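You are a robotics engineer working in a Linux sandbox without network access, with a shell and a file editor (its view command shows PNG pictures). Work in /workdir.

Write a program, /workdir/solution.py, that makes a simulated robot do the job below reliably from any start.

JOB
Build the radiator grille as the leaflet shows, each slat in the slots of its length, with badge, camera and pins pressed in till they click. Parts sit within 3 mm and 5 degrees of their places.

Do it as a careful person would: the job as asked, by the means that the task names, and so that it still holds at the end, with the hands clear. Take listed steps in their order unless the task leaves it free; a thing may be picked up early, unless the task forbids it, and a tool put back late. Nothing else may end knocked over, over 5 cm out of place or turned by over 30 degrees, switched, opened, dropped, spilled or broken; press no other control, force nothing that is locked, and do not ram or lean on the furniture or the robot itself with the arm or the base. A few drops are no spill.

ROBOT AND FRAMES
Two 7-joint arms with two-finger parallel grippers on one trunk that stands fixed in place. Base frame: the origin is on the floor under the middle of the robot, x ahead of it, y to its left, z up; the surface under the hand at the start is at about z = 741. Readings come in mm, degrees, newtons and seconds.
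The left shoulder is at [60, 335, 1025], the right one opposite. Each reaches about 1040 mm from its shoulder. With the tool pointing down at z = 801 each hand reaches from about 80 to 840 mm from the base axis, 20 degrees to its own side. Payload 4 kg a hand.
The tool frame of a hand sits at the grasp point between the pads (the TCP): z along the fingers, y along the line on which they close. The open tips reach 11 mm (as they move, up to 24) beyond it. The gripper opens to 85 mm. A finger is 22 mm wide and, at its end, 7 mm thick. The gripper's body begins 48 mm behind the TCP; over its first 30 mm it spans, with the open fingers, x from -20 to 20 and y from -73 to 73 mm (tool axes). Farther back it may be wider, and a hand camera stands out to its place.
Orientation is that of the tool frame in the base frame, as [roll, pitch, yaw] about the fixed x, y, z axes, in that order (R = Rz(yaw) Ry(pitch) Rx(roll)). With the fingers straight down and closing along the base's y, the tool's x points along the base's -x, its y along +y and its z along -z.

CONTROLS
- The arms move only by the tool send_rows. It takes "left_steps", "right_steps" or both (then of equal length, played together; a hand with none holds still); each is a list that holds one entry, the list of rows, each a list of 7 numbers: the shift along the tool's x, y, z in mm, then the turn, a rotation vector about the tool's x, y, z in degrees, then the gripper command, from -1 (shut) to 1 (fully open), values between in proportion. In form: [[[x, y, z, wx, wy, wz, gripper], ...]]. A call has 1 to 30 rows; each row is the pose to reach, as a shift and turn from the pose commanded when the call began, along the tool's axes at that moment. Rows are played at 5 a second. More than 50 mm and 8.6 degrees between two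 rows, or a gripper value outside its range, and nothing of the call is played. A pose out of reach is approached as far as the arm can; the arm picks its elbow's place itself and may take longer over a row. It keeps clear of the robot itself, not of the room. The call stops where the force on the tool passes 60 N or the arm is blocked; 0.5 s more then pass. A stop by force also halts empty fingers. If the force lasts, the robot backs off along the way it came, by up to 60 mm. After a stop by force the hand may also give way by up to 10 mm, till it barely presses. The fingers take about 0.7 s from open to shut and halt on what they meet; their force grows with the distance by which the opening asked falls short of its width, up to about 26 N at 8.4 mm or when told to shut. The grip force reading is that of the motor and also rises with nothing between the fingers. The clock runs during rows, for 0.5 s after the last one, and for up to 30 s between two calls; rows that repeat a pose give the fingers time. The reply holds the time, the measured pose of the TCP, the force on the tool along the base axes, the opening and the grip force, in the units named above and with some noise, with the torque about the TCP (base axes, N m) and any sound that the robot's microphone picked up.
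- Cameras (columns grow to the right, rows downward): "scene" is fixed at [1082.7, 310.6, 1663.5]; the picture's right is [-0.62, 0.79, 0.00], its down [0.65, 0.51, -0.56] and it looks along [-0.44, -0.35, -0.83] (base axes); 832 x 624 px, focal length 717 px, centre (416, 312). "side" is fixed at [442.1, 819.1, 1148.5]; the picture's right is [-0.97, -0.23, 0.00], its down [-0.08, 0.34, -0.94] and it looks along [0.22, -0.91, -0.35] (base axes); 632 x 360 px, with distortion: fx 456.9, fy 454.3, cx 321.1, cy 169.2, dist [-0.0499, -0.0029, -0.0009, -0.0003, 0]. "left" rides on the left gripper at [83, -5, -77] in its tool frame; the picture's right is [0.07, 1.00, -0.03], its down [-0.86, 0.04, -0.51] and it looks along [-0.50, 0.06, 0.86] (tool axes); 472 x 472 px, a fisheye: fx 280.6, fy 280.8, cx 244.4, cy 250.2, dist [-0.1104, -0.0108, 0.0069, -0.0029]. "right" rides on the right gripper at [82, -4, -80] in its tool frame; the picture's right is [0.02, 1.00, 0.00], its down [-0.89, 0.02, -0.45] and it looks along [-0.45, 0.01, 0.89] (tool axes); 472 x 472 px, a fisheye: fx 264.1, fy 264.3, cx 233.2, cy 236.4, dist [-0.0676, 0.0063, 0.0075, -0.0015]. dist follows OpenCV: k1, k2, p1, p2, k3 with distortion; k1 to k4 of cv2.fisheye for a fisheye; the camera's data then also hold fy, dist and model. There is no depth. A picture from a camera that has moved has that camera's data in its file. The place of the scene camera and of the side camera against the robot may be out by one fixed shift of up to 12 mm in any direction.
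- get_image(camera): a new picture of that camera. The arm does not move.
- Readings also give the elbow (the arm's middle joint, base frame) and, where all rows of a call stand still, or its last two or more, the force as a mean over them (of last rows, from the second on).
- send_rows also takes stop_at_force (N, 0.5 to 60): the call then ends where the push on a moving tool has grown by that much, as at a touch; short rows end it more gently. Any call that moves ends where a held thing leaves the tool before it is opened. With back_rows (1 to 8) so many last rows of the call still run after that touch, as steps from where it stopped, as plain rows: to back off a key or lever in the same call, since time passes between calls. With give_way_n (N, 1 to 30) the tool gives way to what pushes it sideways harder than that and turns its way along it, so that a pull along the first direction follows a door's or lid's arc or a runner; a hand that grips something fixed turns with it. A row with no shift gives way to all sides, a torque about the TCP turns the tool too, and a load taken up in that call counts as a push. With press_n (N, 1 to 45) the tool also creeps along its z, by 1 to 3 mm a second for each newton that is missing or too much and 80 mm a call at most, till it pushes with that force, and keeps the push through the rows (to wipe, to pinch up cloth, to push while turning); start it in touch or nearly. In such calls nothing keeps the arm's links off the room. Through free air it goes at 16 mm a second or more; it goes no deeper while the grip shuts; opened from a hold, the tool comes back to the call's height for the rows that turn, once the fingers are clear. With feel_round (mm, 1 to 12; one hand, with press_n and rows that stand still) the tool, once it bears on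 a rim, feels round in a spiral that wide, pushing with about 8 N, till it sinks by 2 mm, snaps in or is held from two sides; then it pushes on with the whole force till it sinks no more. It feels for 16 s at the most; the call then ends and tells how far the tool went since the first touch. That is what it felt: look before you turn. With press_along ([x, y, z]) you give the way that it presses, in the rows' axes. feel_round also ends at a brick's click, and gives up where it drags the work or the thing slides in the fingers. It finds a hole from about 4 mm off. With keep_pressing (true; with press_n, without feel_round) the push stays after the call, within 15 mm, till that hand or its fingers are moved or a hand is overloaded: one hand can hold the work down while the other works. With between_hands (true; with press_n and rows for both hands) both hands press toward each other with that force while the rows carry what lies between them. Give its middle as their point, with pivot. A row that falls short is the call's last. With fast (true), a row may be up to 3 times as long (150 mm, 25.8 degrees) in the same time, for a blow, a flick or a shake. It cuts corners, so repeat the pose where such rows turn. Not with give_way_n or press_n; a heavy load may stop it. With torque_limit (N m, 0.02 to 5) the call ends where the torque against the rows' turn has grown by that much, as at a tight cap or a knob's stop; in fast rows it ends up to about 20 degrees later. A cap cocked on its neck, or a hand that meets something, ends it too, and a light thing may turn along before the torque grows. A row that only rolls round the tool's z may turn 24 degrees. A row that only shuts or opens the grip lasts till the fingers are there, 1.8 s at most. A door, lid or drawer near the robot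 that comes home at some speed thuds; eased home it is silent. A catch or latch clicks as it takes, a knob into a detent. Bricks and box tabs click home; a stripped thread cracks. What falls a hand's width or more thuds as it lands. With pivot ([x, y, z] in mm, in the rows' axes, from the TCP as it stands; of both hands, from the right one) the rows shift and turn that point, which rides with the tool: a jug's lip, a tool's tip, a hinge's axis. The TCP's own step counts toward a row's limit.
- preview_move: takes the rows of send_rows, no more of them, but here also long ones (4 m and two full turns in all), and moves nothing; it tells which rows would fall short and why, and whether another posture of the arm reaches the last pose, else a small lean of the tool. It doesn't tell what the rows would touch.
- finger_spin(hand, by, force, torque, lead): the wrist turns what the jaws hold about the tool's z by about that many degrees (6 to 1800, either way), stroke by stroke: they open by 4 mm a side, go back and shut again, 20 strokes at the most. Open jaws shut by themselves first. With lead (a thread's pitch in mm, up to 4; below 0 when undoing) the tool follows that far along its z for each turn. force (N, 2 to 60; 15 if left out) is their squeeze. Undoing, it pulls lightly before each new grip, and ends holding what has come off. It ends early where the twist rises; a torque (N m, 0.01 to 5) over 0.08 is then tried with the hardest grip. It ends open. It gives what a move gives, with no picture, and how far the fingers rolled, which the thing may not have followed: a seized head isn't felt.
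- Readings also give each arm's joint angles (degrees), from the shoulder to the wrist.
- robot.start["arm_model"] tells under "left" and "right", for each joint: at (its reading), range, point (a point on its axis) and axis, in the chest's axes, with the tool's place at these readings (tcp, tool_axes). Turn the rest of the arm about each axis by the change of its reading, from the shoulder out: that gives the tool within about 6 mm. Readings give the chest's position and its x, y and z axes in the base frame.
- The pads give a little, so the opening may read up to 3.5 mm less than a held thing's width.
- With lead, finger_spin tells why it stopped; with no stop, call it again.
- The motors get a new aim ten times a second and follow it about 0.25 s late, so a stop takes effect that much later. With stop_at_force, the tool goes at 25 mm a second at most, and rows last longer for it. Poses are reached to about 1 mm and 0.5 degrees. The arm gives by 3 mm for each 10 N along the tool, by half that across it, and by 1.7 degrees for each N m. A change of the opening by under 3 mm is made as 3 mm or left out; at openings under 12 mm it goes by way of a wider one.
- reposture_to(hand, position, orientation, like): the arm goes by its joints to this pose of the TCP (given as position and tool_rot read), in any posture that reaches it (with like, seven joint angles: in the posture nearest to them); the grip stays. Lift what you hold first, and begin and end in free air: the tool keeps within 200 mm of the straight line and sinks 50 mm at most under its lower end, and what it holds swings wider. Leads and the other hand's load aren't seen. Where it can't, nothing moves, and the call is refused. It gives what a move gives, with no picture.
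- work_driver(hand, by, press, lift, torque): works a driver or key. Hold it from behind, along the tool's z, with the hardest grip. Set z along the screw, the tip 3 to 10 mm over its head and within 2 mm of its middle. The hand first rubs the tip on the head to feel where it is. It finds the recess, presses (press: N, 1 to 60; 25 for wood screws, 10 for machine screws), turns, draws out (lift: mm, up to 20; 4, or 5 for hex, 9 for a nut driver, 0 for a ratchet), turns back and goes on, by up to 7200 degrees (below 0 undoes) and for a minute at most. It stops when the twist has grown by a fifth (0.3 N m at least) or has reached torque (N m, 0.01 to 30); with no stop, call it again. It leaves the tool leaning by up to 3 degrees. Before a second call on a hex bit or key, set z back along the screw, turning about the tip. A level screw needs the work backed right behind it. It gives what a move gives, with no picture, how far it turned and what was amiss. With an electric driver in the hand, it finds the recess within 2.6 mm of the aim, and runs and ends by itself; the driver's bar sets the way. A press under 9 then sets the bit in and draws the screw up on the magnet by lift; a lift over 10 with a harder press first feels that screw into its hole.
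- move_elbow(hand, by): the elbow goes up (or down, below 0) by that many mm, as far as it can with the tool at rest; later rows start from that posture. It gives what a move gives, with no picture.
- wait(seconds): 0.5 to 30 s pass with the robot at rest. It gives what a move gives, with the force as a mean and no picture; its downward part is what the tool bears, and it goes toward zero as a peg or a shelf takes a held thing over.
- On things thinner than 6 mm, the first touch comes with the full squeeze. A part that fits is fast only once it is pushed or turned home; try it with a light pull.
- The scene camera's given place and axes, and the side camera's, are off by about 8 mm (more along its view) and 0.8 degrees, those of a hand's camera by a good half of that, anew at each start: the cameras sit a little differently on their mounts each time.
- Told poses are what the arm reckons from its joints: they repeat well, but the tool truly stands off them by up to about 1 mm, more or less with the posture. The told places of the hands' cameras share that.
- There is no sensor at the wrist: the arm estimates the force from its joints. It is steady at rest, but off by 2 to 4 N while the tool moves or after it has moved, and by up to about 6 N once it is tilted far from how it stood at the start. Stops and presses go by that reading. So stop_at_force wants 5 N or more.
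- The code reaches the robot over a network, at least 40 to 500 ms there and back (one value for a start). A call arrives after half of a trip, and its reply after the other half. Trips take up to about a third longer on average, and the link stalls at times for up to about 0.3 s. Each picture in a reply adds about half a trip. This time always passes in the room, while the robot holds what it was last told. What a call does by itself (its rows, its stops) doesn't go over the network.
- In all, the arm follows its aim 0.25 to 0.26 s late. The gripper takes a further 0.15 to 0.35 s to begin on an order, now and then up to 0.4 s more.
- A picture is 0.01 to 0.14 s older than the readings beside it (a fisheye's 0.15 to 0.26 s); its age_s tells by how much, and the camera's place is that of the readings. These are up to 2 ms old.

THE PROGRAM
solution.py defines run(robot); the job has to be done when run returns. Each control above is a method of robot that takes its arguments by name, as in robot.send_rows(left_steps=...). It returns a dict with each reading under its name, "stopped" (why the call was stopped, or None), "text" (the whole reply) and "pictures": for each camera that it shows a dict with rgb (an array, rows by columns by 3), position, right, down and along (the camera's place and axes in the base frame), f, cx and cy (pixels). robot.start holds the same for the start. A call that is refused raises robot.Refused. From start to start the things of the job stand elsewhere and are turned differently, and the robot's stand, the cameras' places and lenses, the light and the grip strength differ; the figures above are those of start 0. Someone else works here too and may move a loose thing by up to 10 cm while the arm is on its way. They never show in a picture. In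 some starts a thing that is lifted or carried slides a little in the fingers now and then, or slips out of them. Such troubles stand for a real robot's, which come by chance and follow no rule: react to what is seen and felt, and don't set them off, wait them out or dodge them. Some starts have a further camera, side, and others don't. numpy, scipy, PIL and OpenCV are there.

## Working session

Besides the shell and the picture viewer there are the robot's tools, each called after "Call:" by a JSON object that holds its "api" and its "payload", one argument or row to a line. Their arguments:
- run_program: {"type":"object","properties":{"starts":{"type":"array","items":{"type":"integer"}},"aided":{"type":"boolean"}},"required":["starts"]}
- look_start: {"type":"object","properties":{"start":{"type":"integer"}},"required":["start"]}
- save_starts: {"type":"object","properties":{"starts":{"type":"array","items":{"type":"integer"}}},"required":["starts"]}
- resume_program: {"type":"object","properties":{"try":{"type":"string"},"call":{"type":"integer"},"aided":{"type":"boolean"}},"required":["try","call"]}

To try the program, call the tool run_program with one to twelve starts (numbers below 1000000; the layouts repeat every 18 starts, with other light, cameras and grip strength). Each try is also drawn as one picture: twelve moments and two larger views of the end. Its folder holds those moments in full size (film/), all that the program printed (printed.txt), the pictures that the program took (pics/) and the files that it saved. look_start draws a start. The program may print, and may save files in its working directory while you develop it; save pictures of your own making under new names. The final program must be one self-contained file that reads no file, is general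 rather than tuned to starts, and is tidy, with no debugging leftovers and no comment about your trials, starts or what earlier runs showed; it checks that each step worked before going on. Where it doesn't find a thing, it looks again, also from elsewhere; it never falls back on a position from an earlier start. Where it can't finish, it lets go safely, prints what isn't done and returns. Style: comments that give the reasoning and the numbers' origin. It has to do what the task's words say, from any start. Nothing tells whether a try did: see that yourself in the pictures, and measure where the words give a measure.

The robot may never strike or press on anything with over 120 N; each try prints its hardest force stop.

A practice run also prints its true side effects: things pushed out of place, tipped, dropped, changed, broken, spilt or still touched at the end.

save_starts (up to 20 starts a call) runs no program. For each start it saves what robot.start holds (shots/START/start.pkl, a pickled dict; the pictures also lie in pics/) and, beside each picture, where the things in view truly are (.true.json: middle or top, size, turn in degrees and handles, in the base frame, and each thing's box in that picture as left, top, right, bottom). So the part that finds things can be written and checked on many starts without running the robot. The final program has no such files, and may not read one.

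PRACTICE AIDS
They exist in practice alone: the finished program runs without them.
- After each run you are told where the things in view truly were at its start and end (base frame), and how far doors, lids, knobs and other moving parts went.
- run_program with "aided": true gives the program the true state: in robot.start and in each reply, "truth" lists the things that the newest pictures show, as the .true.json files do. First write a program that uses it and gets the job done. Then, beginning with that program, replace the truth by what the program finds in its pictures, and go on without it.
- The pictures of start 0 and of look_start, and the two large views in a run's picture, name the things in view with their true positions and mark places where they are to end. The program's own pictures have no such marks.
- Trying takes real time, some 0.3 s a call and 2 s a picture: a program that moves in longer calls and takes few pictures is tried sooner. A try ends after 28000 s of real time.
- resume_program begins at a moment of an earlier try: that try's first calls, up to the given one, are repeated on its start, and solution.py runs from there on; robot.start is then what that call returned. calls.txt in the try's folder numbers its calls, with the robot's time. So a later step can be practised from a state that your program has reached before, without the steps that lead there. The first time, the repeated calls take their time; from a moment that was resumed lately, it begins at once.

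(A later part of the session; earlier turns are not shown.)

```bash
cd /workdir && cat src/10_core.py src/20_hand.py src/30_view.py
```

```text
import functools
import itertools
import math

import cv2
import numpy as np
from scipy.optimize import least_squares
from scipy.spatial.transform import Rotation

UP = np.array([0.0, 0.0, 1.0])


class Failed(Exception):
    """A step that didn't work out; the text says which."""


class Dropped(Failed):
    """A part has left the fingers on its way."""


# ----------------------------------------------------------------------------------------------
# Frames
# ----------------------------------------------------------------------------------------------

class Frame:
    """A rigid pose: origin p and axes R (columns) in its parent's frame."""

    def __init__(self, p, R=np.eye(3)):
        self.p, self.R = np.array(p, float), np.array(R, float)

    def __call__(self, points):
        return np.asarray(points, float) @ self.R.T + self.p

    def __mul__(self, other):
        return Frame(self(other.p), self.R @ other.R)

    def inverse(self):
        return Frame(-self.p @ self.R, self.R.T)

    def local(self, points):
        return (np.asarray(points, float) - self.p) @ self.R

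    def moved(self, shift):
        return Frame(self.p + shift, self.R)

    def at_height(self, z):
        return Frame([self.p[0], self.p[1], z], self.R)

    @property
    def yaw(self):
        return math.degrees(math.atan2(self.R[1, 0], self.R[0, 0]))


def turn(yaw, lean=0.0, roll=0.0):
    return Rotation.from_euler("ZYX", [yaw, -lean, roll], degrees=True).as_matrix()


# At yaw 0 and lean 0 the fingers point down, close along y, and the camera is on the far side.
# That is half a turn from the start, where the last joint is close to its end. Leaning swings
# the fingertips away from the robot, which adds reach and lifts the camera clear of the leaflet.
FINGERS_DOWN = np.diag([1.0, -1.0, -1.0])


def tool_axes(yaw, lean, roll=0.0):
    return turn(yaw, lean, roll) @ FINGERS_DOWN


def tool_angles(R):
    return Rotation.from_matrix(R @ FINGERS_DOWN).as_euler("ZYX", degrees=True) * [1, -1, 1]


def wrap(angle, period=360.0):
    return (angle + period / 2) % period - period / 2


def norm(v):
    return np.linalg.norm(v, axis=-1)


def unit(v):
    return v / (norm(v)[..., None] + 1e-12)


def crosses_box(eye, points, low, high):
    """Whether the sight lines from eye to the points pass through an axis-parallel box."""
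    step = np.where(np.abs(points - eye) < 1e-9, 1e-9, points - eye)
    a, b = (np.asarray(low) - eye) / step, (np.asarray(high) - eye) / step
    enter, leave = np.minimum(a, b).max(-1), np.maximum(a, b).min(-1)
    return (enter < leave) & (enter < 1) & (leave > 0)


# ----------------------------------------------------------------------------------------------
# Hands
# ----------------------------------------------------------------------------------------------

OPEN = 85.0          # widest opening
PAD_HALF = 11.0      # half a finger's width
TIP = 20.7           # the nearly shut fingertips beyond the TCP, as the hand cameras show them
FINGER = 13.0        # a finger's thickness just behind its thin tip
WRIST = 310.0        # from the TCP back to the wrist joint (arm_model)
REACH = (275, 716)   # shoulder to wrist with the elbow bent between 140 and 25 degrees
EYE = (82, 0, -80)   # the hand camera in the tool's frame
TOUCH = 10.0         # a push that stands clear of the force estimate's 2 to 4 N of error
ROW_MM, ROW_DEGREES, ROWS = 45.0, 8.0, 30   # within the limits of send_rows


def tip_length(gap):
    """The fingertips draw back by 13 mm as they open, most of it near the end."""
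    return TIP - 13 * (gap / OPEN) ** 3


def blend(a, b, share):
    """A pose between two others. Blending the angles keeps the wrist from its stop at yaw 180."""
    start, end = tool_angles(a.R), tool_angles(b.R)
    return Frame(a.p + (b.p - a.p) * share, tool_axes(*(start + (end - start) * share)))


def shares(distance, angle, step, ease):
    """The parts of a way that are done after each row; easing out keeps the arm from swinging."""
    count = max(1, math.ceil(distance / step), math.ceil(angle / ROW_DEGREES))
    ending = [count - 0.4, count - 0.1] if ease and distance / count > 12 else []
    return np.array([*range(1, count), *ending, count]) / count


class Hand:
    """One arm with its gripper and camera."""

    def __init__(self, robot, name):
        self.robot, self.name = robot, name
        self.side = 1 if name == "left" else -1
        self.opening = OPEN
        self.read(robot.start)
        self.aim = self.pose                   # the commanded pose, from which rows are reckoned
        self.shoulder = np.add(robot.start["chest position"],
                               robot.start["arm_model"][name]["point"][1])
        self.mounts = []                       # the camera's told place on the hand, per picture
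        self.correction = Frame([0, 0, 0])     # its true place against the told one
        self.base = None                       # the grille's base, as this arm reckons it
        self.clicks = 0

    def read(self, reply):
        name = self.name
        axes = Rotation.from_euler("xyz", reply[name + "_tool_rot"], degrees=True).as_matrix()
        self.pose = Frame(reply[name + "_position"], axes)
        self.gap = reply[name + "_finger_gap"]
        self.force = np.array(reply.get(name + "_mean force", reply[name + "_force"]), float)
        self.joints = reply[name + "_joint angles"]

    def slack(self, pose):
        """By how many mm the wrist is inside its comfortable range at this pose."""
        span = norm(pose([0, 0, -WRIST]) - self.shoulder)
        return min(span - REACH[0], REACH[1] - span)

    def rows(self, poses):
        grip = float(np.clip(2 * self.opening / OPEN - 1, -1, 1))
        steps = [self.aim.inverse() * pose for pose in poses]
        return [[*step.p.tolist(), *Rotation.from_matrix(step.R).as_rotvec(degrees=True).tolist(),
                 grip] for step in steps]

    def path(self, goals, step):
        poses = []
        for last, goal in zip([self.aim, *goals], goals):
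            angle = norm(tool_angles(goal.R) - tool_angles(last.R))
            poses += [blend(last, goal, share)
                      for share in shares(norm(goal.p - last.p), angle, step, goal is goals[-1])]
        return poses

    def move(self, *goals, opening=None, step=ROW_MM):
        """Goes through free air by way of these poses, and comes to rest."""
        if opening is not None:
            self.opening = opening
        trouble = play({self: self.path(goals, step) + [goals[-1]] * 2})
        if trouble:
            raise Failed(f"the {self.name} hand didn't get there ({trouble})")

    def feel(self, goal, force=TOUCH, step=2.0):
        """Goes slowly toward the goal; tells whether a touch stopped it."""
        return bool(play({self: self.path([goal], step)}, stop_at_force=force))

    def grip(self, opening):
        self.opening = opening
        play({self: [self.aim] * 3})

    def face_forward(self):
        """Makes the half turn from the start pose, away from the last joint's nearer stop."""
        model = self.robot.start["arm_model"][self.name]
        sense = np.sign(np.dot(model["axis"][6], model["tool_axes"][2]))
        by = min((self.pose.yaw + k for k in (-360, 0, 360)),
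                 key=lambda angle: abs(self.joints[6] + sense * angle))
        rows = [[0, 0, 0, 0, 0, by * min(k / 12, 1), 1] for k in range(1, 15)]
        self.read(self.robot.send_rows(**{self.name + "_steps": [rows]}))
        self.aim = self.pose

    def park(self):
        """Rises, waits at its own side, and brings a strayed elbow back up."""
        home = Frame([440, 500 * self.side, 960], tool_axes(0, 15))
        if norm(self.pose.p - home.p) > 10:
            self.move(self.aim.at_height(max(self.pose.p[2], 880)), home)
        if abs(self.joints[2]) > 35:
            try:
                self.read(self.robot.reposture_to(
                    hand=self.name, position=home.p.tolist(), orientation=[180, -15, 0],
                    like=[-25, 15, 0, 110, 0, 40, 20]))
                self.aim = self.pose
            except self.robot.Refused:
                pass                           # the posture it has will do as well

    def look(self):
        picture = self.robot.get_image(camera=self.name)["pictures"][self.name]
        view = View(picture, self)
        self.mounts.append(self.pose.inverse() * view.told)
        # The camera's place is told without noise, so with the mean mount it gives the finer pose.
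        mount = Frame(np.mean([m.p for m in self.mounts], 0),
                      Rotation.from_matrix([m.R for m in self.mounts]).mean().as_matrix())
        self.pose = view.tool = view.told * mount.inverse()
        return view


def play(paths, **options):
    """Plays equally long lists of poses, one per hand; returns why it ended early, if it did."""
    robot, count = next((hand.robot, len(poses)) for hand, poses in paths.items())
    for first in range(0, count, ROWS):
        last = min(first + ROWS, count)
        steps = {hand.name + "_steps": [hand.rows(poses[first:last])] for hand, poses in paths.items()}
        reply = robot.send_rows(**steps, **options)
        trouble = reply["stopped"] or next((key for key in reply if "out of reach" in key), None)
        for hand, poses in paths.items():
            hand.read(reply)
            hand.clicks += "click" in reply["text"]
            # The tool lands about 0.3 mm from its aim by chance; only more than that tells of a new aim.
            lost = trouble or "press_n" in options or norm(hand.pose.p - poses[last - 1].p) > 4
            hand.aim = blend(poses[last - 1], hand.pose, 1.0 if lost else 0.25)
        if trouble and "left the tool" in trouble:
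            raise Dropped("a part slipped out of the fingers")
        if trouble:
            return trouble
    return None


def eye_pose(spot, yaw, lean):
    """The tool's pose that puts its camera at this spot."""
    axes = tool_axes(yaw, lean)
    return Frame(np.asarray(spot, float) - axes @ EYE, axes)


# ----------------------------------------------------------------------------------------------
# Pictures
# ----------------------------------------------------------------------------------------------

def sample(image, uv):
    """The image's values at these pixel places (any shape by 2)."""
    flat = np.asarray(uv, np.float32).reshape(-1, 2)
    count = len(flat)
    flat = np.pad(flat, ((0, 1024 - count % 1024), (0, 0))).reshape(-1, 1024, 2)
    values = cv2.remap(image, flat, None, cv2.INTER_LINEAR, borderMode=cv2.BORDER_REPLICATE)
    return values.reshape(-1)[:count].reshape(np.shape(uv)[:-1])


def blur(image, sigma):
    return cv2.GaussianBlur(image, (0, 0), sigma)


def disc(radius):
    return cv2.getStructuringElement(cv2.MORPH_ELLIPSE, (2 * int(radius) + 1,) * 2)


def level_grid(area, z, pitch):
    """Points on a level plane; area is (x from, x to, y from, y to), rows run along x."""
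    x, y = np.meshgrid(np.arange(area[0], area[1], pitch), np.arange(area[2], area[3], pitch),
                       indexing="ij")
    return np.stack([x, y, np.full(x.shape, z)], -1).astype(float)


class View:
    """A picture of a hand's fisheye camera, with where it was taken from."""

    RIM = math.radians(52)     # the picture turns black a little beyond this angle

    def __init__(self, picture, hand):
        axes = np.array([picture["right"], picture["down"], picture["along"]], float).T
        self.told = Frame(picture["position"], Rotation.from_matrix(axes).as_matrix())
        self.hand, self.tool, self.gap = hand, hand.pose, hand.gap
        self.focal = np.array([picture["f"], picture["fy"]])
        self.centre = np.array([picture["cx"], picture["cy"]]) - 0.5
        self.bend = np.poly1d([*picture["dist"][3::-1], 1.0])
        self.rgb = np.asarray(picture["rgb"])
        rgb = self.rgb.astype(np.float32)
        self.grey = rgb.mean(-1)
        # Wood has far more red than blue; the black and the chrome parts have about as much.
        self.warmth = (rgb[..., 0] - rgb[..., 2]) / (rgb[..., 0] + rgb[..., 2] + 20)
        self.sheen = rgb[..., 2] - 0.45 * rgb[..., 0]      # about zero for both wood and black
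        self.toned = None

    @property
    def camera(self):
        return self.told * self.hand.correction

    def project(self, points):
        q = self.camera.local(points)
        angle = np.minimum(np.arctan2(norm(q[..., :2]), q[..., 2]), 1.3)
        return unit(q[..., :2]) * (angle * self.bend(angle ** 2))[..., None] * self.focal + self.centre

    def rays(self, uv):
        """Unit sight lines in the base frame."""
        q = (np.asarray(uv, float) - self.centre) / self.focal
        angle = bent = norm(q)
        for _ in range(10):
            angle = np.minimum(bent / self.bend(angle ** 2), 1.3)
        ray = np.concatenate([unit(q) * np.sin(angle)[..., None], np.cos(angle)[..., None]], -1)
        return ray @ self.camera.R.T

    def sees(self, points):
        """Which points are inside the picture and not behind the hand's own fingers."""
        points = np.asarray(points, float)
        uv = self.project(points)
        seen = ((uv > 2) & (uv < np.array(self.grey.shape[::-1]) - 3)).all(-1)
        seen &= unit(self.camera.local(points))[..., 2] > math.cos(self.RIM)
        eye, local = self.tool.local(self.camera.p), self.tool.local(points[seen])
        half = self.gap / 2
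        tip = tip_length(self.gap) + 2
        hidden = crosses_box(eye, local, [-21, -80, -200], [21, 80, tip - 36])
        for flip in ([1, 1, 1], [1, -1, 1]):
            hidden |= crosses_box(eye * flip, local * flip, [-PAD_HALF - 1, half - 1, -40],
                                  [PAD_HALF + 1, half + FINGER + 2, tip])
        seen[seen] = ~hidden
        return seen

    def wood(self, table):
        """The bare table's grey value and warmth in this picture."""
        x, y = self.camera.p[:2]
        points = level_grid((max(x - 250, 420), x + 250, y - 250, y + 250), table, 6)
        uv = self.project(points[self.sees(points)])
        grey, warmth = sample(self.grey, uv), sample(self.warmth, uv)
        warm = warmth > 0.6 * np.percentile(warmth, 90)
        return np.median(grey[warm]), np.median(warmth[warm])

    def tones(self, table):
        """How much each pixel looks black, like chrome, like either, or blue (0 to 1)."""
        if self.toned is None:
            level, warm = self.wood(table)
            shade, warmth = blur(self.grey, 0.6) / level, blur(self.warmth, 0.7)
            plain = np.clip((0.72 - warmth / warm) / 0.3, 0, 1)
            # Shadows are dark too, but stay warm: only the fringe of what is plain counts as black.
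            black = np.clip((1.2 - shade * (1 + warmth / warm)) / 0.4, 0, 1)
            black *= cv2.dilate(np.maximum(plain, shade < 0.25) * black, disc(2))
            self.toned = [black, plain * np.clip((shade - 0.35) / 0.3, 0, 1), np.maximum(plain, black),
                          np.clip(-warmth / 0.08, 0, 1)]
        return self.toned


# ----------------------------------------------------------------------------------------------
# Calibration: the wood's grain has to lie at the same place from wherever the hand looks at it
# ----------------------------------------------------------------------------------------------

def grain(view, points, pitch):
    """The table's fine pattern on a level grid, and a mask of where bare table is seen."""
    level, warm = view.wood(points[0, 0, 2])
    uv = view.project(points)
    grey = sample(blur(view.grey, 0.45 * pitch), uv)
    bare = view.sees(points) & (unit(view.camera.p - points)[..., 2] > 0.6)
    bare &= (sample(blur(view.warmth, 1), uv) > 0.55 * warm) & (grey > 0.45 * level)
    bare = cv2.erode(bare.astype(np.float32), disc(4 / pitch))
    fine, coarse = (blur(np.log(grey + 4) * bare, s) / (blur(bare, s) + 1e-4) for s in (1.1, 4))
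    return np.clip(fine - coarse, -0.04, 0.04) * bare, bare


def match_patch(window, patch):
    """A patch's shift from the window's middle and a matrix that weighs it, or None."""
    score = cv2.matchTemplate(window, patch, cv2.TM_CCOEFF_NORMED).astype(float)
    u, v = np.unravel_index(score.argmax(), score.shape)
    if score[u, v] < 0.55 or not (0 < u < len(score) - 1 and 0 < v < len(score) - 1):
        return None
    s = score[u - 1:u + 2, v - 1:v + 2]
    slope = np.array([s[2, 1] - s[0, 1], s[1, 2] - s[1, 0]]) / 2
    cross = (s[0, 2] + s[2, 0] - s[0, 0] - s[2, 2]) / 4
    sharp = np.array([[2 * s[1, 1] - s[0, 1] - s[2, 1], cross],
                      [cross, 2 * s[1, 1] - s[1, 0] - s[1, 2]]])
    if np.linalg.eigvalsh(sharp)[0] < 0.004:       # plain stripes don't fix a place
        return None
    shift = np.array([u, v]) - len(score) // 2 + np.clip(np.linalg.solve(sharp, slope), -1, 1)
    return shift, np.linalg.cholesky(sharp / (1.05 - s[1, 1])).T


def match_grain(views, points, pitch, half, search):
    """Pairs of sight lines (camera axes) that meet the same spot of the table."""
    grains, cameras = [grain(v, points, pitch) for v in views], [v.camera for v in views]
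    pairs, wide = [], half + search
    for r in range(wide, points.shape[0] - wide, 3 * half // 2):
        for c in range(wide, points.shape[1] - wide, 3 * half // 2):
            patch = np.s_[r - half:r + half + 1, c - half:c + half + 1]
            window = np.s_[r - wide:r + wide + 1, c - wide:c + wide + 1]
            seeing = [i for i, (_, bare) in enumerate(grains) if bare[patch].mean() > 0.8]
            for i, j in itertools.combinations(seeing, 2):
                found = match_patch(grains[j][0][window], grains[i][0][patch])
                if found:
                    there = points[r, c] + [*found[0] * pitch, 0]
                    pairs.append((i, j, cameras[i].local(points[r, c]), cameras[j].local(there),
                                  found[1]))
    if len(pairs) < 60:
        raise Failed("too little of the table's grain is seen to calibrate a camera")
    return [np.array(column) for column in zip(*pairs)]


def calibrate(hand, views, table):
    """Sets the hand's camera correction and returns the table's height."""
    told_p, told_R = np.array([v.told.p for v in views]), np.array([v.told.R for v in views])
    middle = told_p[:, 1].mean()
    x = np.array([0, 0, 0, 0, 0, 0, table], float)
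    # Coarse to fine: grid pitch in mm, half a patch and the search in cells, outlier scale.
    for pitch, half, search, scale in ((2, 14, 12, 1.5), (1.2, 16, 5, 0.4), (0.9, 20, 3, 0.25)):
        points = level_grid((380, 900, middle - 330, middle + 330), x[6], pitch)
        first, second, ray_a, ray_b, weight = match_grain(views, points, pitch, half, search)

        def mismatch(x):
            axes, eyes = told_R @ Rotation.from_rotvec(x[3:6] / 100).as_matrix(), told_p + told_R @ x[:3]
            spots = []
            for index, ray in ((first, ray_a), (second, ray_b)):
                ray = np.einsum("nij,nj->ni", axes[index], ray)
                spots.append(eyes[index, :2] + ray[:, :2] * ((x[6] - eyes[index, 2]) / ray[:, 2])[:, None])
            return np.einsum("nij,nj->ni", weight, spots[0] - spots[1]).ravel()

        for loss in ("soft_l1", "cauchy"):
            x = least_squares(mismatch, x, loss=loss, f_scale=scale).x
        hand.correction = Frame(x[:3], Rotation.from_rotvec(x[3:6] / 100).as_matrix())
    return x[6]
```

```bash
cd /workdir && cat src/40_shapes.py src/45_parts.py
```

```text
# ----------------------------------------------------------------------------------------------
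# Shapes, and fitting their edges to pictures
# ----------------------------------------------------------------------------------------------

# How an edge shows: as a dark body's outline, as a top face over a darker wall, as the border of
# a chrome face, or round a dark spot in a light face.
OUTLINE, CREASE, SHINE, SPOT = range(4)
# How a body looks from above, in the order of View.tones.
BLACK, CHROME, GREY, BLUE = range(4)


def mirrored(half):
    """A closed anticlockwise outline from its left half, given from far to near."""
    return np.array([*half, *[(x, -y) for x, y in half[::-1] if y]], float)


def box(near, far, half_width):
    return mirrored([(far, half_width), (near, half_width)])


def circle(radius, x=0.0, y=0.0):
    angles = np.radians(np.arange(0, 360, 15))
    return radius * np.stack([np.cos(angles), np.sin(angles)], -1) + [x, y]


def lifted(outline, z):
    return np.column_stack([outline, np.full(len(outline), z)]).astype(float)


def rim(outline, z, face=UP, spacing=2.0):
    """Samples of a level edge: place, direction, the level face's normal, the wall's normal."""
    samples, corners = [], lifted(outline, z)
    for a, b in zip(corners, np.roll(corners, -1, 0)):
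        count, along = max(1, round(norm(b - a) / spacing)), unit(b - a)
        samples += [(a + (b - a) * (k + 1) / (count + 1), along, face, np.cross(along, UP))
                    for k in range(count)]
    return np.array(samples)


class Prism:
    """A convex outline drawn up between two heights."""

    def __init__(self, outline, low, high, tone=BLACK):
        self.outline, self.low, self.high, self.tone = outline, low, high, tone
        self.corners = np.vstack([lifted(outline, low), lifted(outline, high)])
        corners = lifted(outline, 0)
        self.walls = np.cross(unit(np.roll(corners, -1, 0) - corners), UP)
        self.normals = np.vstack([self.walls, UP, -UP])
        self.offsets = np.array([*(self.walls * corners).sum(1), high, -low])

    def edges(self):
        upright = [((*corner, z), UP, self.walls[i - 1], self.walls[i])
                   for i, corner in enumerate(self.outline)
                   for z in np.arange(self.low + 1, self.high - 0.5, 1.5)]
        return np.vstack([rim(self.outline, self.high), rim(self.outline, self.low, -UP), upright])

    def entry(self, eye, points):
        """Where the sight lines enter it, as a share of the way to the points; inf if they miss."""
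        slope = (points - eye) @ self.normals.T
        share = (self.offsets - self.normals @ eye) / np.where(np.abs(slope) < 1e-9, 1e-9, slope)
        enter = np.where(slope < 0, share, 0).max(-1)
        return np.where(enter < np.where(slope < 0, np.inf, share).min(-1), enter, np.inf)


class Shape:
    """A part at scale 1: its bodies, and the edges that show in pictures."""

    def __init__(self, *bodies, outline=(), crease=(), shine=(), spot=()):
        self.bodies = bodies
        outline = [*outline, *(body.edges() for body in bodies if body.tone in (BLACK, GREY))]
        groups = [(kind, edges) for kind, group in enumerate((outline, crease, shine, spot))
                  for edges in group]
        self.edges = np.vstack([edges for _, edges in groups])
        self.kinds = np.concatenate([np.full(len(edges), kind) for kind, edges in groups])

    def entry(self, eye, points, tones=(BLACK, CHROME, GREY, BLUE)):
        entries = [body.entry(eye, points) for body in self.bodies if body.tone in tones]
        return np.min([np.full(len(points), np.inf), *entries], 0)

    def showing(self, eye):
        """The edges seen from this eye: place, direction, the way across from light to dark, kind."""
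        place, along, first, second = self.edges.transpose(1, 0, 2)
        sight = unit(eye - place)
        a, b = (first * sight).sum(1), (second * sight).sum(1)
        across = unit(np.cross(along, sight))
        outward = np.where((self.kinds == OUTLINE)[:, None], first + second, second)
        across *= np.sign((across * outward).sum(1))[:, None]
        shown = np.choose(self.kinds, [a * b < 0, (a > 0.3) & (b > 0.08), a > 0.3, a > 0.3])
        free = shown & (self.kinds == OUTLINE)
        inside = place[free] - across[free]
        shown[free] = np.isinf(self.entry(eye, place[free] + across[free])) & (
            self.entry(eye, inside, (BLACK, GREY)) <= self.entry(eye, inside, (CHROME,)))
        across[self.kinds == OUTLINE] *= -1
        return place[shown], along[shown], across[shown], self.kinds[shown]


def find_edges(view, shape, pose, scale, reach, hiders):
    """Looks up to reach mm across each edge for its step in brightness."""
    eye = view.camera.p
    local, along, across, kinds = shape.showing(pose.local(eye) / scale)
    place, along, across = pose(local * scale), along @ pose.R.T, across @ pose.R.T
    seen = view.sees(place)
    for other, frame in hiders:
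        for aside in (-1.5, 1.5):
            points = frame.local(place[seen] + aside * across[seen]) / scale
            seen[seen] = other.entry(frame.local(eye) / scale, points) > 1
    local, place, along, across, kinds = (a[seen] for a in (local, place, along, across, kinds))
    if not len(place):
        return np.zeros((0, 11))
    pixel = norm(place - eye) / view.focal[0]
    count = math.ceil(2 * reach / np.median(pixel)) + 1
    steps = np.arange(-count - 3, count + 4) / 2
    uv = view.project(place)
    du, dv = (view.project(place + way * pixel[:, None]) - uv for way in (across, along))
    uv = uv[:, None, None] + du[:, None, None] * steps[:, None, None] + dv[:, None, None] * [[-1], [0], [1]]
    profile = np.where((kinds == SHINE)[:, None], sample(view.sheen, uv).mean(-1),
                       sample(view.grey, uv).mean(-1))
    fall = cv2.filter2D(profile, -1, np.array([[1, 2, 2, 0, -2, -2, -1]]) / 4)[:, 3:-3]
    rows = np.arange(len(fall))
    best = (fall * (1 - 0.5 * np.linspace(-1, 1, fall.shape[1]) ** 2))[:, 1:-1].argmax(1) + 1
    for _ in range(2):
        best = np.clip(best + np.argmax([fall[rows, best + k] for k in (-1, 0, 1)], 0) - 1, 1, 2 * count - 1)
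    before, peak, after = (fall[rows, best + k] for k in (-1, 0, 1))
    offset = (best - count + np.clip((after - before) / (2 * (2 * peak - before - after) + 1e-6), -1, 1)) / 2
    # A step counts fully once the dark side is a quarter darker and the step stands out of the grain.
    clear = np.clip(peak / (0.25 * np.abs(profile[rows, best]) + 3), 0, 1) ** 2 * (peak >= np.maximum(before, after))
    return np.column_stack([local, place + across * (offset * pixel)[:, None], across, pixel, clear])


class Fit:
    """A shape's pose (and scale) that lays its edges on those in the pictures.

    doubt tells how far the guess may be off: x, y, z in mm and turns about them in degrees, in
    the guess's own axes, then the scale in percent. hiders are (shape, pose) pairs in the way.
    """

    def __init__(self, views, shape, guess, scale, doubt, reaches=(4, 2, 1), hiders=()):
        doubt = np.maximum(np.pad(np.array(doubt, float), (0, 7 - len(doubt))), 1e-3)
        doubt[3:] *= [*[math.radians(1)] * 3, 0.01]
        self.pose, self.scale, x = guess, scale, np.zeros(7)
        for reach in reaches:
            found = np.vstack([find_edges(v, shape, self.pose, self.scale, reach, hiders) for v in views])
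            local, seen, across = found[:, :3], guess.local(found[:, 3:6]), found[:, 6:9] @ guess.R
            pixel, clear = found[:, 9], found[:, 10]
            for tolerance in np.geomspace(reach, reach / 4, 8):
                arm = Rotation.from_rotvec(x[3:6]).apply(local * scale * (1 + x[6]))
                miss = ((arm + x[:3] - seen) * across).sum(1)
                slopes = np.column_stack([across, np.cross(arm, across), (arm * across).sum(1)])
                weight = clear / pixel ** 2 / (1 + (miss / np.maximum(tolerance, pixel / 2)) ** 2) / 2
                matrix = slopes.T @ (slopes * weight[:, None]) + np.diag(doubt ** -2)
                x -= np.linalg.solve(matrix, slopes.T @ (weight * miss) + x / doubt ** 2)
            self.pose = guess * Frame(x[:3], Rotation.from_rotvec(x[3:6]).as_matrix())
            self.scale = scale * (1 + x[6])
        self.found, self.miss = found, miss
        self.agrees = clear * (np.abs(miss) < np.maximum(0.7, 1.2 * pixel))
        self.score = self.agrees.sum() / (len(found) + 2)
        self.error = np.sqrt(np.diag(np.linalg.inv(matrix)))


# ----------------------------------------------------------------------------------------------
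# The grille, in mm at scale 1, as measured in close pictures. All parts share one scale.
# ----------------------------------------------------------------------------------------------

# Base coordinates: x away from the robot, origin on the base's top, midway along the line on
# which the far slots end.
BASE_TOP = 23.0
SLAT_LENGTHS = {"longest slat": 94.2, "long slat": 87.9, "medium slat": 80.0, "short slat": 70.2,
                "shortest slat": 59.1}
SLOTS = [(40.2 + 25 * i, length + 1.8) for i, length in enumerate(SLAT_LENGTHS.values())]
SLOT_FLOOR = -8.0                                # where the foot of a seated slat or bar is
PIN_HOLES = [(5.5, 0.0), (-90.5, 80.5), (-90.5, -80.5), (4.7, 128.0), (4.7, -128.0)]
BASE_OUTLINE = mirrored([(16, 165.2), (-2.9, 184.2), (-43.1, 184.2), (-63.4, 173.9), (-87.4, 123.4),
                         (-102.2, 82.3), (-114.1, 38.5), (-119.3, 0)])
LUGS = [box(-118, 36, 13) + [0, y] for y in (-119, 119)]     # by which it is screwed to the table
BAR_X, BAR_TOP = -51.5, 18.5
BAR_BODY = mirrored([(38.8, 15.4), (37.3, 18.8), (33.8, 20.2), (-33.8, 20.2), (-37.3, 18.8), (-38.8, 15.4)])
BAR_HOLES = {"camera": (-24.0, 5.5), "badge": (15.2, 4.7)}   # x on the bar, radius
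SURROUND_X, SURROUND_TOP = -52.5, 11.0
SURROUND_OUTER = mirrored([(63.1, 161.5), (47.6, 177.7), (10, 177.7), (-5.5, 170), (-12, 158.6), (-30.7, 119),
                           (-46.3, 79.3), (-56.5, 39.6), (-61.7, 0)])
SURROUND_INNER = mirrored([(47.6, 155.6), (40.6, 162.2), (14, 162.2), (6, 158.6), (-14.4, 119), (-30.7, 79.3),
                           (-40.6, 39.6), (-45.6, 0)])
RACKS = [[("pin", 31.8 * k) for k in range(-2, 3)], [("camera", -27.8), ("badge", 27.8)]]
RACK_FLOOR = 6.0


def hole(x, y, radius, z):
    return rim(circle(radius, x, y)[::-1], z)


def base_shape():
    far, near = [(0, 9.4), (-6.5, 9.4)], [(-96.5, 5.6), (2 * BAR_X, 5.6)]
    for y, length in SLOTS:
        far += [(-6.5, y - 3.8), (0, y - 3.8), (0, y + 3.8), (-6.5, y + 3.8)]
        notch = mirrored([(6.5 - length, 7), (6.5 - length, 3.8), (-length, 3.8)])
        near = [*notch + [0, y], *near]
    opening = mirrored(far + [(-6.5, 159.2), (-44, 159.2)] + near)
    return Shape(outline=[rim(BASE_OUTLINE, 2.5, spacing=5)],
                 crease=[rim(opening[::-1], 0), *(hole(x, y, 3.2, 0)[::2] for x, y in PIN_HOLES)])


def slat_shape(length):
    """A black strip whose ends are the tabs, a black foot, and the chrome with its bright ridge."""
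    end = length / 2
    return Shape(Prism(box(-end, end, 2.7), 2, 9), Prism(box(12 - end, end - 12, 4.5), 0, 11),
                 Prism(box(12 - end, end - 12, 4.5), 11, 21, CHROME),
                 shine=[rim(box(13.7 - end, end - 13.7, 3.5), 21.5, spacing=3)])


BASE = base_shape()
SURROUND = Shape(shine=[rim(SURROUND_OUTER, SURROUND_TOP, spacing=4),
                        rim(SURROUND_INNER[::-1], SURROUND_TOP, spacing=4)],
                 spot=[hole(x - SURROUND_X, y, 3.5, SURROUND_TOP) for x, y in PIN_HOLES])
# A loose part's origin is under its middle, at its lowest point.
SHAPES = {name: slat_shape(length) for name, length in SLAT_LENGTHS.items()} | {
    "centre bar": Shape(Prism(BAR_BODY, 0, BAR_TOP, GREY), Prism(box(0, 50.5, 8.2), 2, 9),
                        Prism(box(-50.5, 0, 4.5), 2, 9),
                        spot=[hole(x, 0, radius, BAR_TOP) for x, radius in BAR_HOLES.values()]),
    "pin": Shape(Prism(circle(6), 18, 28), Prism(circle(2.5)[::2], 0, 18)),
    "camera": Shape(Prism(circle(8), 10, 21, GREY), Prism(circle(4.5)[::2], 0, 10, GREY)),
    "badge": Shape(Prism(circle(18), 10, 18, CHROME), Prism(circle(14), 18, 19, BLUE),
                   Prism(circle(3.5)[::2], 0, 10, CHROME), spot=[hole(0, 0, 14.5, 19)]),
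}
# How each is held: its width, the height of the fingers' lowest corner, and how far ahead of the
# part's middle the fingertips' middle is.
GRIPS = {name: (10, 8, 0) for name in SLAT_LENGTHS} | {
    "centre bar": (40.5, 7, 0), "surround": (19, 3.5, 27),
    "pin": (12, 19.2, 4), "camera": (16, 11.2, 3), "badge": (36.5, 11.2, 3)}


class Seat:
    """A place in the grille, in base coordinates, and the kind of part that belongs there."""

    def __init__(self, kind, *place):
        self.kind, self.place, self.filled = kind, np.array(place, float), False


def leaflet_steps():
    """The seats in the leaflet's order: bar, slats from the middle outward, surround, pins, camera, badge."""
    return [Seat("centre bar", BAR_X, 0, SLOT_FLOOR),
            *(Seat(kind, -length / 2, side * y, SLOT_FLOOR)
              for kind, (y, length) in zip(SLAT_LENGTHS, SLOTS) for side in (1, -1)),
            Seat("surround", SURROUND_X, 0, 0),
            *(Seat("pin", x, y, SURROUND_TOP - SHAPES["pin"].bodies[0].low) for x, y in PIN_HOLES),
            *(Seat(kind, BAR_X + x, 0, SLOT_FLOOR + BAR_TOP - SHAPES[kind].bodies[0].low)
              for kind, (x, _) in BAR_HOLES.items())]
```

```bash
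cd /workdir && cat src/50_chart.py; cat dev/run_b.py
```

```text
# ----------------------------------------------------------------------------------------------
# The table from above
# ----------------------------------------------------------------------------------------------

class Blob:
    """A patch of a chart: its middle, the yaw of its long axis, and its sizes."""

    def __init__(self, points, pitch):
        self.points = points
        along = np.linalg.eigh(np.cov(points.T))[1][:, 1]
        self.yaw = wrap(math.degrees(math.atan2(along[1], along[0])), 180)
        axes = turn(self.yaw)[:2, :2]
        low, high = (points @ axes).min(0), (points @ axes).max(0)
        self.middle = axes @ (low + high) / 2
        self.length, self.width = high - low + pitch


def around(points, margin):
    low, high = np.min(points, 0) - margin, np.max(points, 0) + margin
    return low[0], high[0], low[1], high[1]


class Chart:
    """Pictures merged into maps from straight above; each spot comes from the steepest views."""

    def __init__(self, views, table, area, pitch):
        self.views, self.table, self.pitch = views, table, pitch
        self.points, self.layers = level_grid(area, table, pitch), {}

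    def layer(self, height):
        """The tones at this height over the table; -1 where no picture shows the spot."""
        if height not in self.layers:
            points = self.points + height * UP
            total = np.zeros((5, *points.shape[:2]), np.float32)
            for view in self.views:
                weight = np.clip(unit(view.camera.p - points)[..., 2] - 0.68, 0, 1) ** 4
                near = weight > 0
                near[near] = view.sees(points[near])
                if near.any():
                    uv = view.project(points[near])
                    total[:4, near] += weight[near] * [sample(t, uv) for t in view.tones(self.table)]
                    total[4, near] += weight[near]
            self.layers[height] = np.where(total[4] > 0, total[:4] / np.maximum(total[4], 1e-30), -1)
        return self.layers[height]

    def cells(self, points):
        cells = np.rint((points[..., :2] - self.points[0, 0, :2]) / self.pitch).astype(int)
        return tuple(np.clip(cells[..., i], 0, self.points.shape[i] - 1) for i in (0, 1))

    def mask(self, outline, margin=0.0):
        """The cells inside an outline that is widened (or narrowed) by the margin."""
        corners = np.int32(16 * (outline[:, 1::-1] - self.points[0, 0, 1::-1]) / self.pitch)
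        mask = cv2.fillPoly(np.zeros(self.points.shape[:2], np.uint8), [corners], 1, shift=4)
        return (cv2.dilate if margin > 0 else cv2.erode)(mask, disc(abs(margin) / self.pitch)) > 0

    def broad(self, mask, width):
        """What is left of a mask without all that is narrower than the width."""
        mask = cv2.morphologyEx(mask.astype(np.uint8), cv2.MORPH_CLOSE, disc(3 / self.pitch))
        return cv2.morphologyEx(mask, cv2.MORPH_OPEN, disc(width / 2 / self.pitch)) > 0

    def blobs(self, mask, join=0.0):
        """Connected patches, with gaps of up to join mm bridged."""
        count, labels = cv2.connectedComponents(cv2.dilate(mask.astype(np.uint8), disc(join / 2 / self.pitch)))
        points, labels = self.points[mask][:, :2], labels[mask]
        return [Blob(points[labels == i], self.pitch) for i in range(1, count)
                if np.sum(labels == i) * self.pitch ** 2 > 60]


class Thing:
    """A loose part where it was last seen."""

    def __init__(self, kind, pose, likeness=1.0):
        self.kind, self.pose, self.likeness = kind, pose, likeness


@functools.cache
def stencil(kind, rest):
    """A part from above as it rests: its axes and height, its top's points with their tones, and a ring round it."""
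    shape, axes = SHAPES[kind], turn(0, *rest)
    corners = np.vstack([body.corners for body in shape.bodies]) @ axes.T
    low, high = corners.min(0), corners.max(0)
    pose = Frame([*-(low + high)[:2] / 2, -low[2]], axes)
    if rest == (0, 0) and kind in ("pin", "camera", "badge"):
        pose = pose.moved(6 * UP)
    grid = level_grid((-60, 61, -30, 31), 0, 1.5)
    eye, points = pose.local(1e5 * UP), pose.local(grid.reshape(-1, 3))
    entries = np.array([body.entry(eye, points) for body in shape.bodies])
    inside = np.isfinite(entries.min(0))
    top = np.column_stack([grid.reshape(-1, 3)[inside, :2], 1e5 * (1 - entries.min(0)[inside])])
    tones = np.array([body.tone for body in shape.bodies])[entries.argmin(0)[inside]]
    distance = cv2.distanceTransform(np.uint8(~inside).reshape(grid.shape[:2]), cv2.DIST_L2, 3)
    return pose, top, tones, grid[(distance > 3.5) & (distance < 4.5)]


def match(chart, kind, rest, scale, spots, yaws, stride):
    """The best place for a stencil: the area that it explains, its likeness, the spot, the yaw."""
    _, top, tones, _ = stencil(kind, rest)
    top, tones = top[::stride] * scale, tones[::stride]
    heights, index = np.unique(np.rint(top[:, 2] / 4).astype(int) * 4, return_inverse=True)
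    layers = np.maximum([chart.layer(h) for h in heights], 0)
    likeness = np.array([layers[index, tones, *chart.cells(spots[:, None] + (top @ turn(yaw).T)[:, :2])].mean(1)
                         for yaw in yaws])
    i, j = np.unravel_index(likeness.argmax(), likeness.shape)
    return (likeness[i, j] - (0.4 if kind in SLAT_LENGTHS and rest == (0, 0) else 0.65)) * len(top) * stride, likeness[i, j], spots[j], yaws[i]


def identify(views, table, scale, blob):
    """The part, and its way of resting, that explains most of a patch; None if none looks like it."""
    chart, found = Chart(views, table, around(blob.points, 20), 0.75), []
    spots = blob.points[::max(1, len(blob.points) // 300)]
    for kind in SHAPES:
        for rest in [(0, 0)] + [(0, 90)] * (kind in SLAT_LENGTHS):
            top = stencil(kind, rest)[1]
            if not 0.5 * blob.length < np.ptp(top[:, 0]) * scale + 3 < blob.length + 30:
                continue
            yaws = np.arange(0, 360, 4.0)
            yaws = blob.yaw + yaws[(np.abs(wrap(yaws, 180)) < 9) | (blob.length < 2.2 * blob.width)]
            _, _, spot, yaw = match(chart, kind, rest, scale, spots, yaws, 1 + len(top) // 150 * 2)
            fine = spot + level_grid((-3, 3.1, -3, 3.1), 0, 0.75).reshape(-1, 3)[:, :2]
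            found.append((*match(chart, kind, rest, scale, fine, np.add.outer([yaw, yaw + 180], range(-3, 4)).ravel(), 1), kind, rest))
    if not found:
        return None
    _, likeness, spot, yaw, kind, rest = max(found, key=lambda entry: entry[0])
    pose, _, _, ring = stencil(kind, rest)
    place = Frame([*spot, table], turn(yaw))
    crowded = np.abs(chart.layer(8)[GREY][chart.cells(place(ring * scale))]).mean()
    if likeness < 0.6 or crowded > 0.4:
        return None
    return Thing(kind, place * Frame(pose.p * scale, pose.R), likeness)


def find_things(chart, scale, known):
    """The loose parts on the table, leaving out the floor, the leaflet and the known mask."""
    low, high = chart.layer(8)[GREY], chart.layer(24)[GREY]
    known = known | (cv2.dilate(np.uint8(chart.broad(np.abs(low) > 0.4, 60)), disc(4 / chart.pitch)) > 0)
    blobs = chart.blobs(((low > 0.5) | (high > 0.5)) & ~known, 3)
    # What runs out of the pictures is seen only in part, or is tall and no part of the grille.
    border = cv2.dilate(np.uint8(high < 0), disc(2), borderValue=1) > 0
    things = [identify(chart.views, chart.table, scale, blob) for blob in blobs
              if blob.length < 200 and not border[chart.cells(blob.points)].any()]
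    return [thing for thing in things if thing]


def find_base(chart):
    """The base is the big dark patch on which its outline and slots fit best."""
    fits = []
    for blob in chart.blobs(chart.broad(chart.layer(24)[BLACK] > 0.2, 60)):
        scale = blob.length / np.ptp(BASE_OUTLINE[:, 1])
        if 0.8 < scale < 1.35:
            axes = turn(wrap(blob.yaw + 90, 180))
            middle = (BASE_OUTLINE[:, 0].min() + BASE_OUTLINE[:, 0].max()) / 2
            guess = Frame([*blob.middle, chart.table] + axes @ [-middle, 0, BASE_TOP] * scale, axes)
            fits.append(Fit(chart.views, BASE, guess, scale, (5, 5, 1, 0, 0, 3, 3), (8, 5, 3, 2, 1.5)))
    return max(fits, key=lambda fit: fit.score, default=None)


def find_pattern(chart, layer, edges, scale, yaws):
    """Slides and turns outlines over a layer, which is to be full inside them and empty outside."""
    half, best = int((norm(edges[:, 0]).max() + 10) * scale / chart.pitch), (0, None)
    for yaw in yaws:
        kernel = np.zeros((2 * half + 1,) * 2, np.float32)
        for aside, sign in ((-3.5, 1), (7, -1)):
            cells = (edges[:, 0] + aside * edges[:, 3]) @ turn(yaw).T * scale / chart.pitch
            np.add.at(kernel, tuple(np.rint(cells[:, :2].T).astype(int) + half), sign / len(edges))
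        score = cv2.filter2D(np.maximum(layer, 0), -1, kernel, borderType=cv2.BORDER_CONSTANT)
        if score.max() > best[0]:
            best = score.max(), Frame(chart.points.reshape(-1, 3)[score.argmax()], turn(yaw))
    note("pattern", best[0], best[1])
    return best[1] if best[0] > 0.4 else None


def find_surround(chart, scale):
    edges = np.vstack([rim(SURROUND_OUTER, 0), rim(SURROUND_INNER[::-1], 0)])
    pose = find_pattern(chart, chart.layer(12)[CHROME], edges, scale, range(-180, 180, 2))
    return pose and Fit(chart.views, SURROUND, pose, scale, (5, 5, 0, 0, 0, 3), (6, 3, 2)).pose


def find_rack(chart, rack, scale, yaw):
    """The parts that stand in a rack, which is screwed down in line with the base."""
    heads = [SHAPES[kind].bodies[0] for kind, _ in rack]
    edges = np.vstack([rim(head.outline + [0, y], 0, spacing=9) for head, (_, y) in zip(heads, rack)])
    layer = chart.layer(round(heads[0].high * scale) + 4)
    pose = find_pattern(chart, np.maximum(layer[BLACK], layer[BLUE]), edges, scale, (yaw, yaw + 180))
    return [Thing(kind, Frame(pose(np.multiply([0, y, RACK_FLOOR], scale)), turn(yaw)))
            for kind, y in rack if pose]


def tr(robot,p):
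    T=robot.truth or []
    if isinstance(T,dict): T=T['things']
    if T:
        t=min(T,key=lambda t:norm(np.array(t['centre'])-p)); return t['name'],t['centre'],t['yaw'],t['tilt'],t['foot_top_z']
def peer(hand,spot,yaw,lean,opening=None):
    hand.move(eye_pose(spot,yaw,lean),opening=opening); return hand.look()
def run(robot):
    H=[Hand(robot,n) for n in('left','right')]
    for h in H:
        h.face_forward(); h.park()
    views=[];tables=[]
    for h in H:
        m=250 if h.side>0 else -330; s=h.side
        V=[peer(h,(x,m+s*y,1010),0,22) for x,y in((520,215),(750,215),(750,0),(740,-215),(540,-215),(520,0))]
        V+=[peer(h,a[:3],*a[3:]) for a in((580,m+s*50+40,950,60,0),(520,m+s*50+20,950,120,0),(640,m+s*50,930,0,-10),(580,m+s*50-40,950,-60,0),(520,m+s*50-20,950,-120,0))]
        h.park(); tables.append(calibrate(h,V,741)); views+=V
    table=np.mean(tables); c=Chart(views,table,(330,1020,-780,660),2); b=find_base(c); S=b.scale
    sur=find_surround(c,S); known=c.mask(sur(lifted(SURROUND_OUTER,0)*S),7)
    for o in (BASE_OUTLINE,*LUGS): known|=c.mask(b.pose(lifted(o,0)*S),7)
    rk=[x for r in RACKS for x in find_rack(c,r,S,b.pose.yaw)]
    for x in rk: known|=c.mask(x.pose(lifted(box(-22,22,24),0)*S),3)
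    things=rk+[t for t in find_things(c,S,known) if 400<t.pose.p[0]<890]
    note(tables,b.pose,b.scale,[(t.kind,t.pose.p[:2].round().tolist()) for t in things[7:]])
    for h in H:
        V=[peer(h,b.pose([x,y*h.side,z]),b.pose.yaw,l) for x,y,z,l in((-45,130,160,15),(10,0,150,15),(-90,0,160,20),(-45,-70,160,25))]
        f=Fit(V,BASE,b.pose,b.scale,(2,2,2,0,0,1,1),(3,2,1,1)); note('base',h.name,f.pose,f.scale,f.score); h.base=f.pose; h.S=f.scale; h.park()
    S=np.mean([h.S for h in H])
    _pickle.dump(dict(table=table,S=S,BS=S,base={h.name:(h.base.p,h.base.R) for h in H},corr={h.name:(h.correction.p,h.correction.R) for h in H}),open('state.pkl','wb'))
    placed=[]
    def grasp(kind,lean):
        w,z,x=np.array(GRIPS[kind])*S
        R=tool_axes(0,lean); return Frame(np.array([x,0,z+PAD_HALF*math.sin(math.radians(lean))])-R[:,2]*tip_length(w),R)
    def surround(seat):
        P={};G={}
        for h in H: h.park()
        for h in H:
            end=np.array([27,171*h.side,0])*S
            v=peer(h,sur(end-[10,30*h.side,0])+175*UP,sur.yaw,15,85); f=Fit([v],SURROUND,sur,S,(3,3,0,0,0,1)); note('SUR',f.pose,f.score,tr(robot,sur.p))
            if f.score<.4: return
            P[h]=f.pose; G[h]=Frame(end)*grasp('surround',15); h.move((P[h]*G[h]).moved(25*UP),opening=19*S+12)
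        for h in H: note('down',h.feel(P[h]*G[h],step=4),h.force)
        for h in H: h.opening=0
        play({h:[h.aim]*3 for h in H}); note('grip',[(h.gap,h.force.tolist()) for h in H])
        def both(A,B,n,**o):
            return play({h:[Frame(A[h].p+(B[h].p-A[h].p)*t,turn(A[h].yaw+(B[h].yaw-A[h].yaw)*t))*G[h] for t in [*(np.arange(1,n+1)/n),1,1]] for h in H},**o)
        U={h:P[h].moved(46*S*UP) for h in H}; both(P,U,5)
        for h in H:
            f=Fit([h.look()],SURROUND,U[h],S,(1,1,1,.3,2,.3)); note('HELD',U[h].inverse()*f.pose,f.score,h.force,tr(robot,U[h].p))
        T={h:(h.base*seat).moved(20*UP) for h in H}; both(U,T,12)
        for h in H:
            f=Fit([h.look()],SURROUND,T[h],S,(1,1,1,.3,2,.3)); note('HOVER',T[h].inverse()*f.pose,f.score,h.force,tr(robot,T[h].p))
        D={h:T[h].moved(-21*UP) for h in H}; st=both(T,D,14,stop_at_force=12); note('INSERT',[((h.pose.p-(h.base*seat*G[h]).p).round(1).tolist(),h.force.tolist()) for h in H])
        for h in H: h.look(); h.opening=19*S+5
        play({h:[h.aim]*3 for h in H})
        for h in H: h.move(h.aim.moved(30*UP),step=10)
        for h in H:
            v=peer(h,h.base(np.array([-40,130*h.side,175])),h.base.yaw,15); f=Fit([v],SURROUND,h.base*seat,S,(2,2,0,0,0,1)); note('DONE',(h.base*seat).inverse()*f.pose,f.score,h.base*seat,tr(robot,f.pose.p))
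    def part(seat,t):
        kind=t.kind; shape=SHAPES[kind]; rnd=kind in('pin','camera','badge')
        t.pose=Frame(t.pose.p,turn(wrap(t.pose.yaw,180)))
        opts=[(lean+(0 if h.side*t.pose.p[1]>0 else 6)+abs(yaw)*.2,lean,i,yaw) for lean in(15,20,25,30,35,40) for i,h in enumerate(H) for yaw in((0,20,-20) if kind=='pin' else (0,)) if min(h.slack((p*Frame([0,0,0],turn(yaw))*grasp(kind,lean)).moved(dz*UP)) for p in(t.pose,h.base*seat) for dz in(0,50))>0]
        if not opts: note('NO WAY',t.kind,t.pose); return
        _,lean,i,yaw=min(opts); h=H[i]; H[1-i].park(); G=Frame([0,0,0],turn(yaw))*grasp(kind,lean)
        h.move(h.aim.at_height(max(h.pose.p[2],table+110)),Frame(t.pose.p+[-40,0,110],t.pose.R@G.R),opening=60)
        v=peer(h,t.pose.p+180*UP,t.pose.yaw+yaw,lean)
        f=Fit([v],shape,t.pose,S,(3,3,0,0,0,0 if rnd else 3)); note('PART',t.kind,h.name,lean,t.pose,f.pose,f.score,tr(robot,t.pose.p))
        if f.score<.4: return
        P=f.pose*G; w=GRIPS[kind][0]*S
        h.move(P.moved(30*UP),opening=w+9); st=h.feel(P,step=4); note('down',st,h.pose.p-P.p,h.force,h.gap)
        h.grip(0); note('grip',h.gap/S,h.force); held=G.inverse()
        try:
            h.move(P.moved((52*S+table-f.pose.p[2])*UP)); v=h.look(); g=Fit([v],shape,h.pose*held,S,(2,1,.5,1,1,2)); d=(h.pose*held).inverse()*g.pose
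            note('HELD',d,tool_angles(d.R@FINGERS_DOWN),g.score)
            if not rnd: held=held*Frame([*d.p[:2],0],turn(d.yaw))
            goal=h.base*seat*held.inverse(); top=h.aim.p[2]; hover=goal.moved([-40,0,34] if rnd else 20*UP)
            h.move(Frame([min(h.pose.p[0],720),h.pose.p[1],top],h.aim.R),hover.at_height(max(top,hover.p[2])),hover,step=25); v=h.look()
            g=Fit([v],shape,h.pose*held,S,(2,1,2,1,3,2)); d=(h.pose*held).inverse()*g.pose
            f=Fit([v],BASE,h.base,S,(1,1,.3,0,0,.3),(2,1,1),placed+[(shape,h.pose*held)]); note('HOVER',h.base.inverse()*f.pose,f.score,'held',d,g.score,(h.pose*held).p,tr(robot,h.pose.p))
            if rnd:
                off=Frame(np.array([SURROUND_X,0,0] if kind=='pin' else [BAR_X,0,SLOT_FLOOR])*S)
                f=Fit([v],SURROUND if kind=='pin' else Shape(spot=[hole(x,0,r,BAR_TOP) for x,r in BAR_HOLES.values()]),h.base*off,S,(1,1,0,0,0,.4),(2,1,1),[(shape,h.pose*held)])
                f.pose=f.pose*off.inverse(); note('HOST',(h.base*seat).inverse()*f.pose*seat,f.score)
            goal=f.pose*seat*held.inverse()
            if rnd: h.move(goal.moved(34*UP),goal.moved((shape.bodies[0].low*S+4)*UP)); h.look()
            else: h.move(goal.moved(11*UP))
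            f0=h.force; st=h.feel(goal.moved(-1*UP),14 if rnd else 10,1.5); note('INSERT',st,h.pose.p-goal.p,h.force-f0,h.clicks)
            if rnd: h.look()
        except Dropped:
            note('DROP',kind,h.pose); print('drop',kind); p=h.pose.p; back=unit((P.p-p)*[1,1,0])
            h.move(h.aim.at_height(table+120),opening=85)
            for d in(20,90): peer(h,[*(p+back*d)[:2],table+200],0,lean)
            note([(x['name'],x['centre'],x['tilt']) for x in (robot.truth['things'] if isinstance(robot.truth,dict) else robot.truth) if kind in x['name']]); return
        h.grip(w+4); h.move(h.aim.moved(30*UP),step=10)
        if rnd:
            R=goal.R; crown=(f.pose*seat)([0,0,max(b.high for b in shape.bodies)*S]); pp=Frame(crown-R@[-PAD_HALF+1,0,TIP],R)
            h.move(pp.moved(28*UP),opening=0); h.look(); f0=h.force; st=h.feel(pp.moved(-4*UP)); note('TOUCH',st,h.pose.p-pp.p,h.force-f0,h.clicks)
            play({h:[h.aim]*10},press_n=45,press_along=(-R[2]).tolist()); note('PRESS',h.pose.p-pp.p,h.force-f0,h.clicks); h.look()
            h.move(pp.moved(30*UP),step=10)
        v=peer(h,(f.pose*seat).p+185*UP,f.pose.yaw,lean); note('DONE',f.pose*seat,tr(robot,(f.pose*seat).p+11*UP))
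        placed.append((shape,f.pose*seat))
    for s in leaflet_steps():
        seat=Frame(s.place*S)
        if s.kind=='surround': surround(seat); continue
        ts=sorted([t for t in things if t.kind==s.kind],key=lambda t:-t.pose.p[1])
        if ts: things.remove(ts[0]); part(seat,ts[0])
    for h in H: h.park()
    robot.get_image(camera='scene')
```

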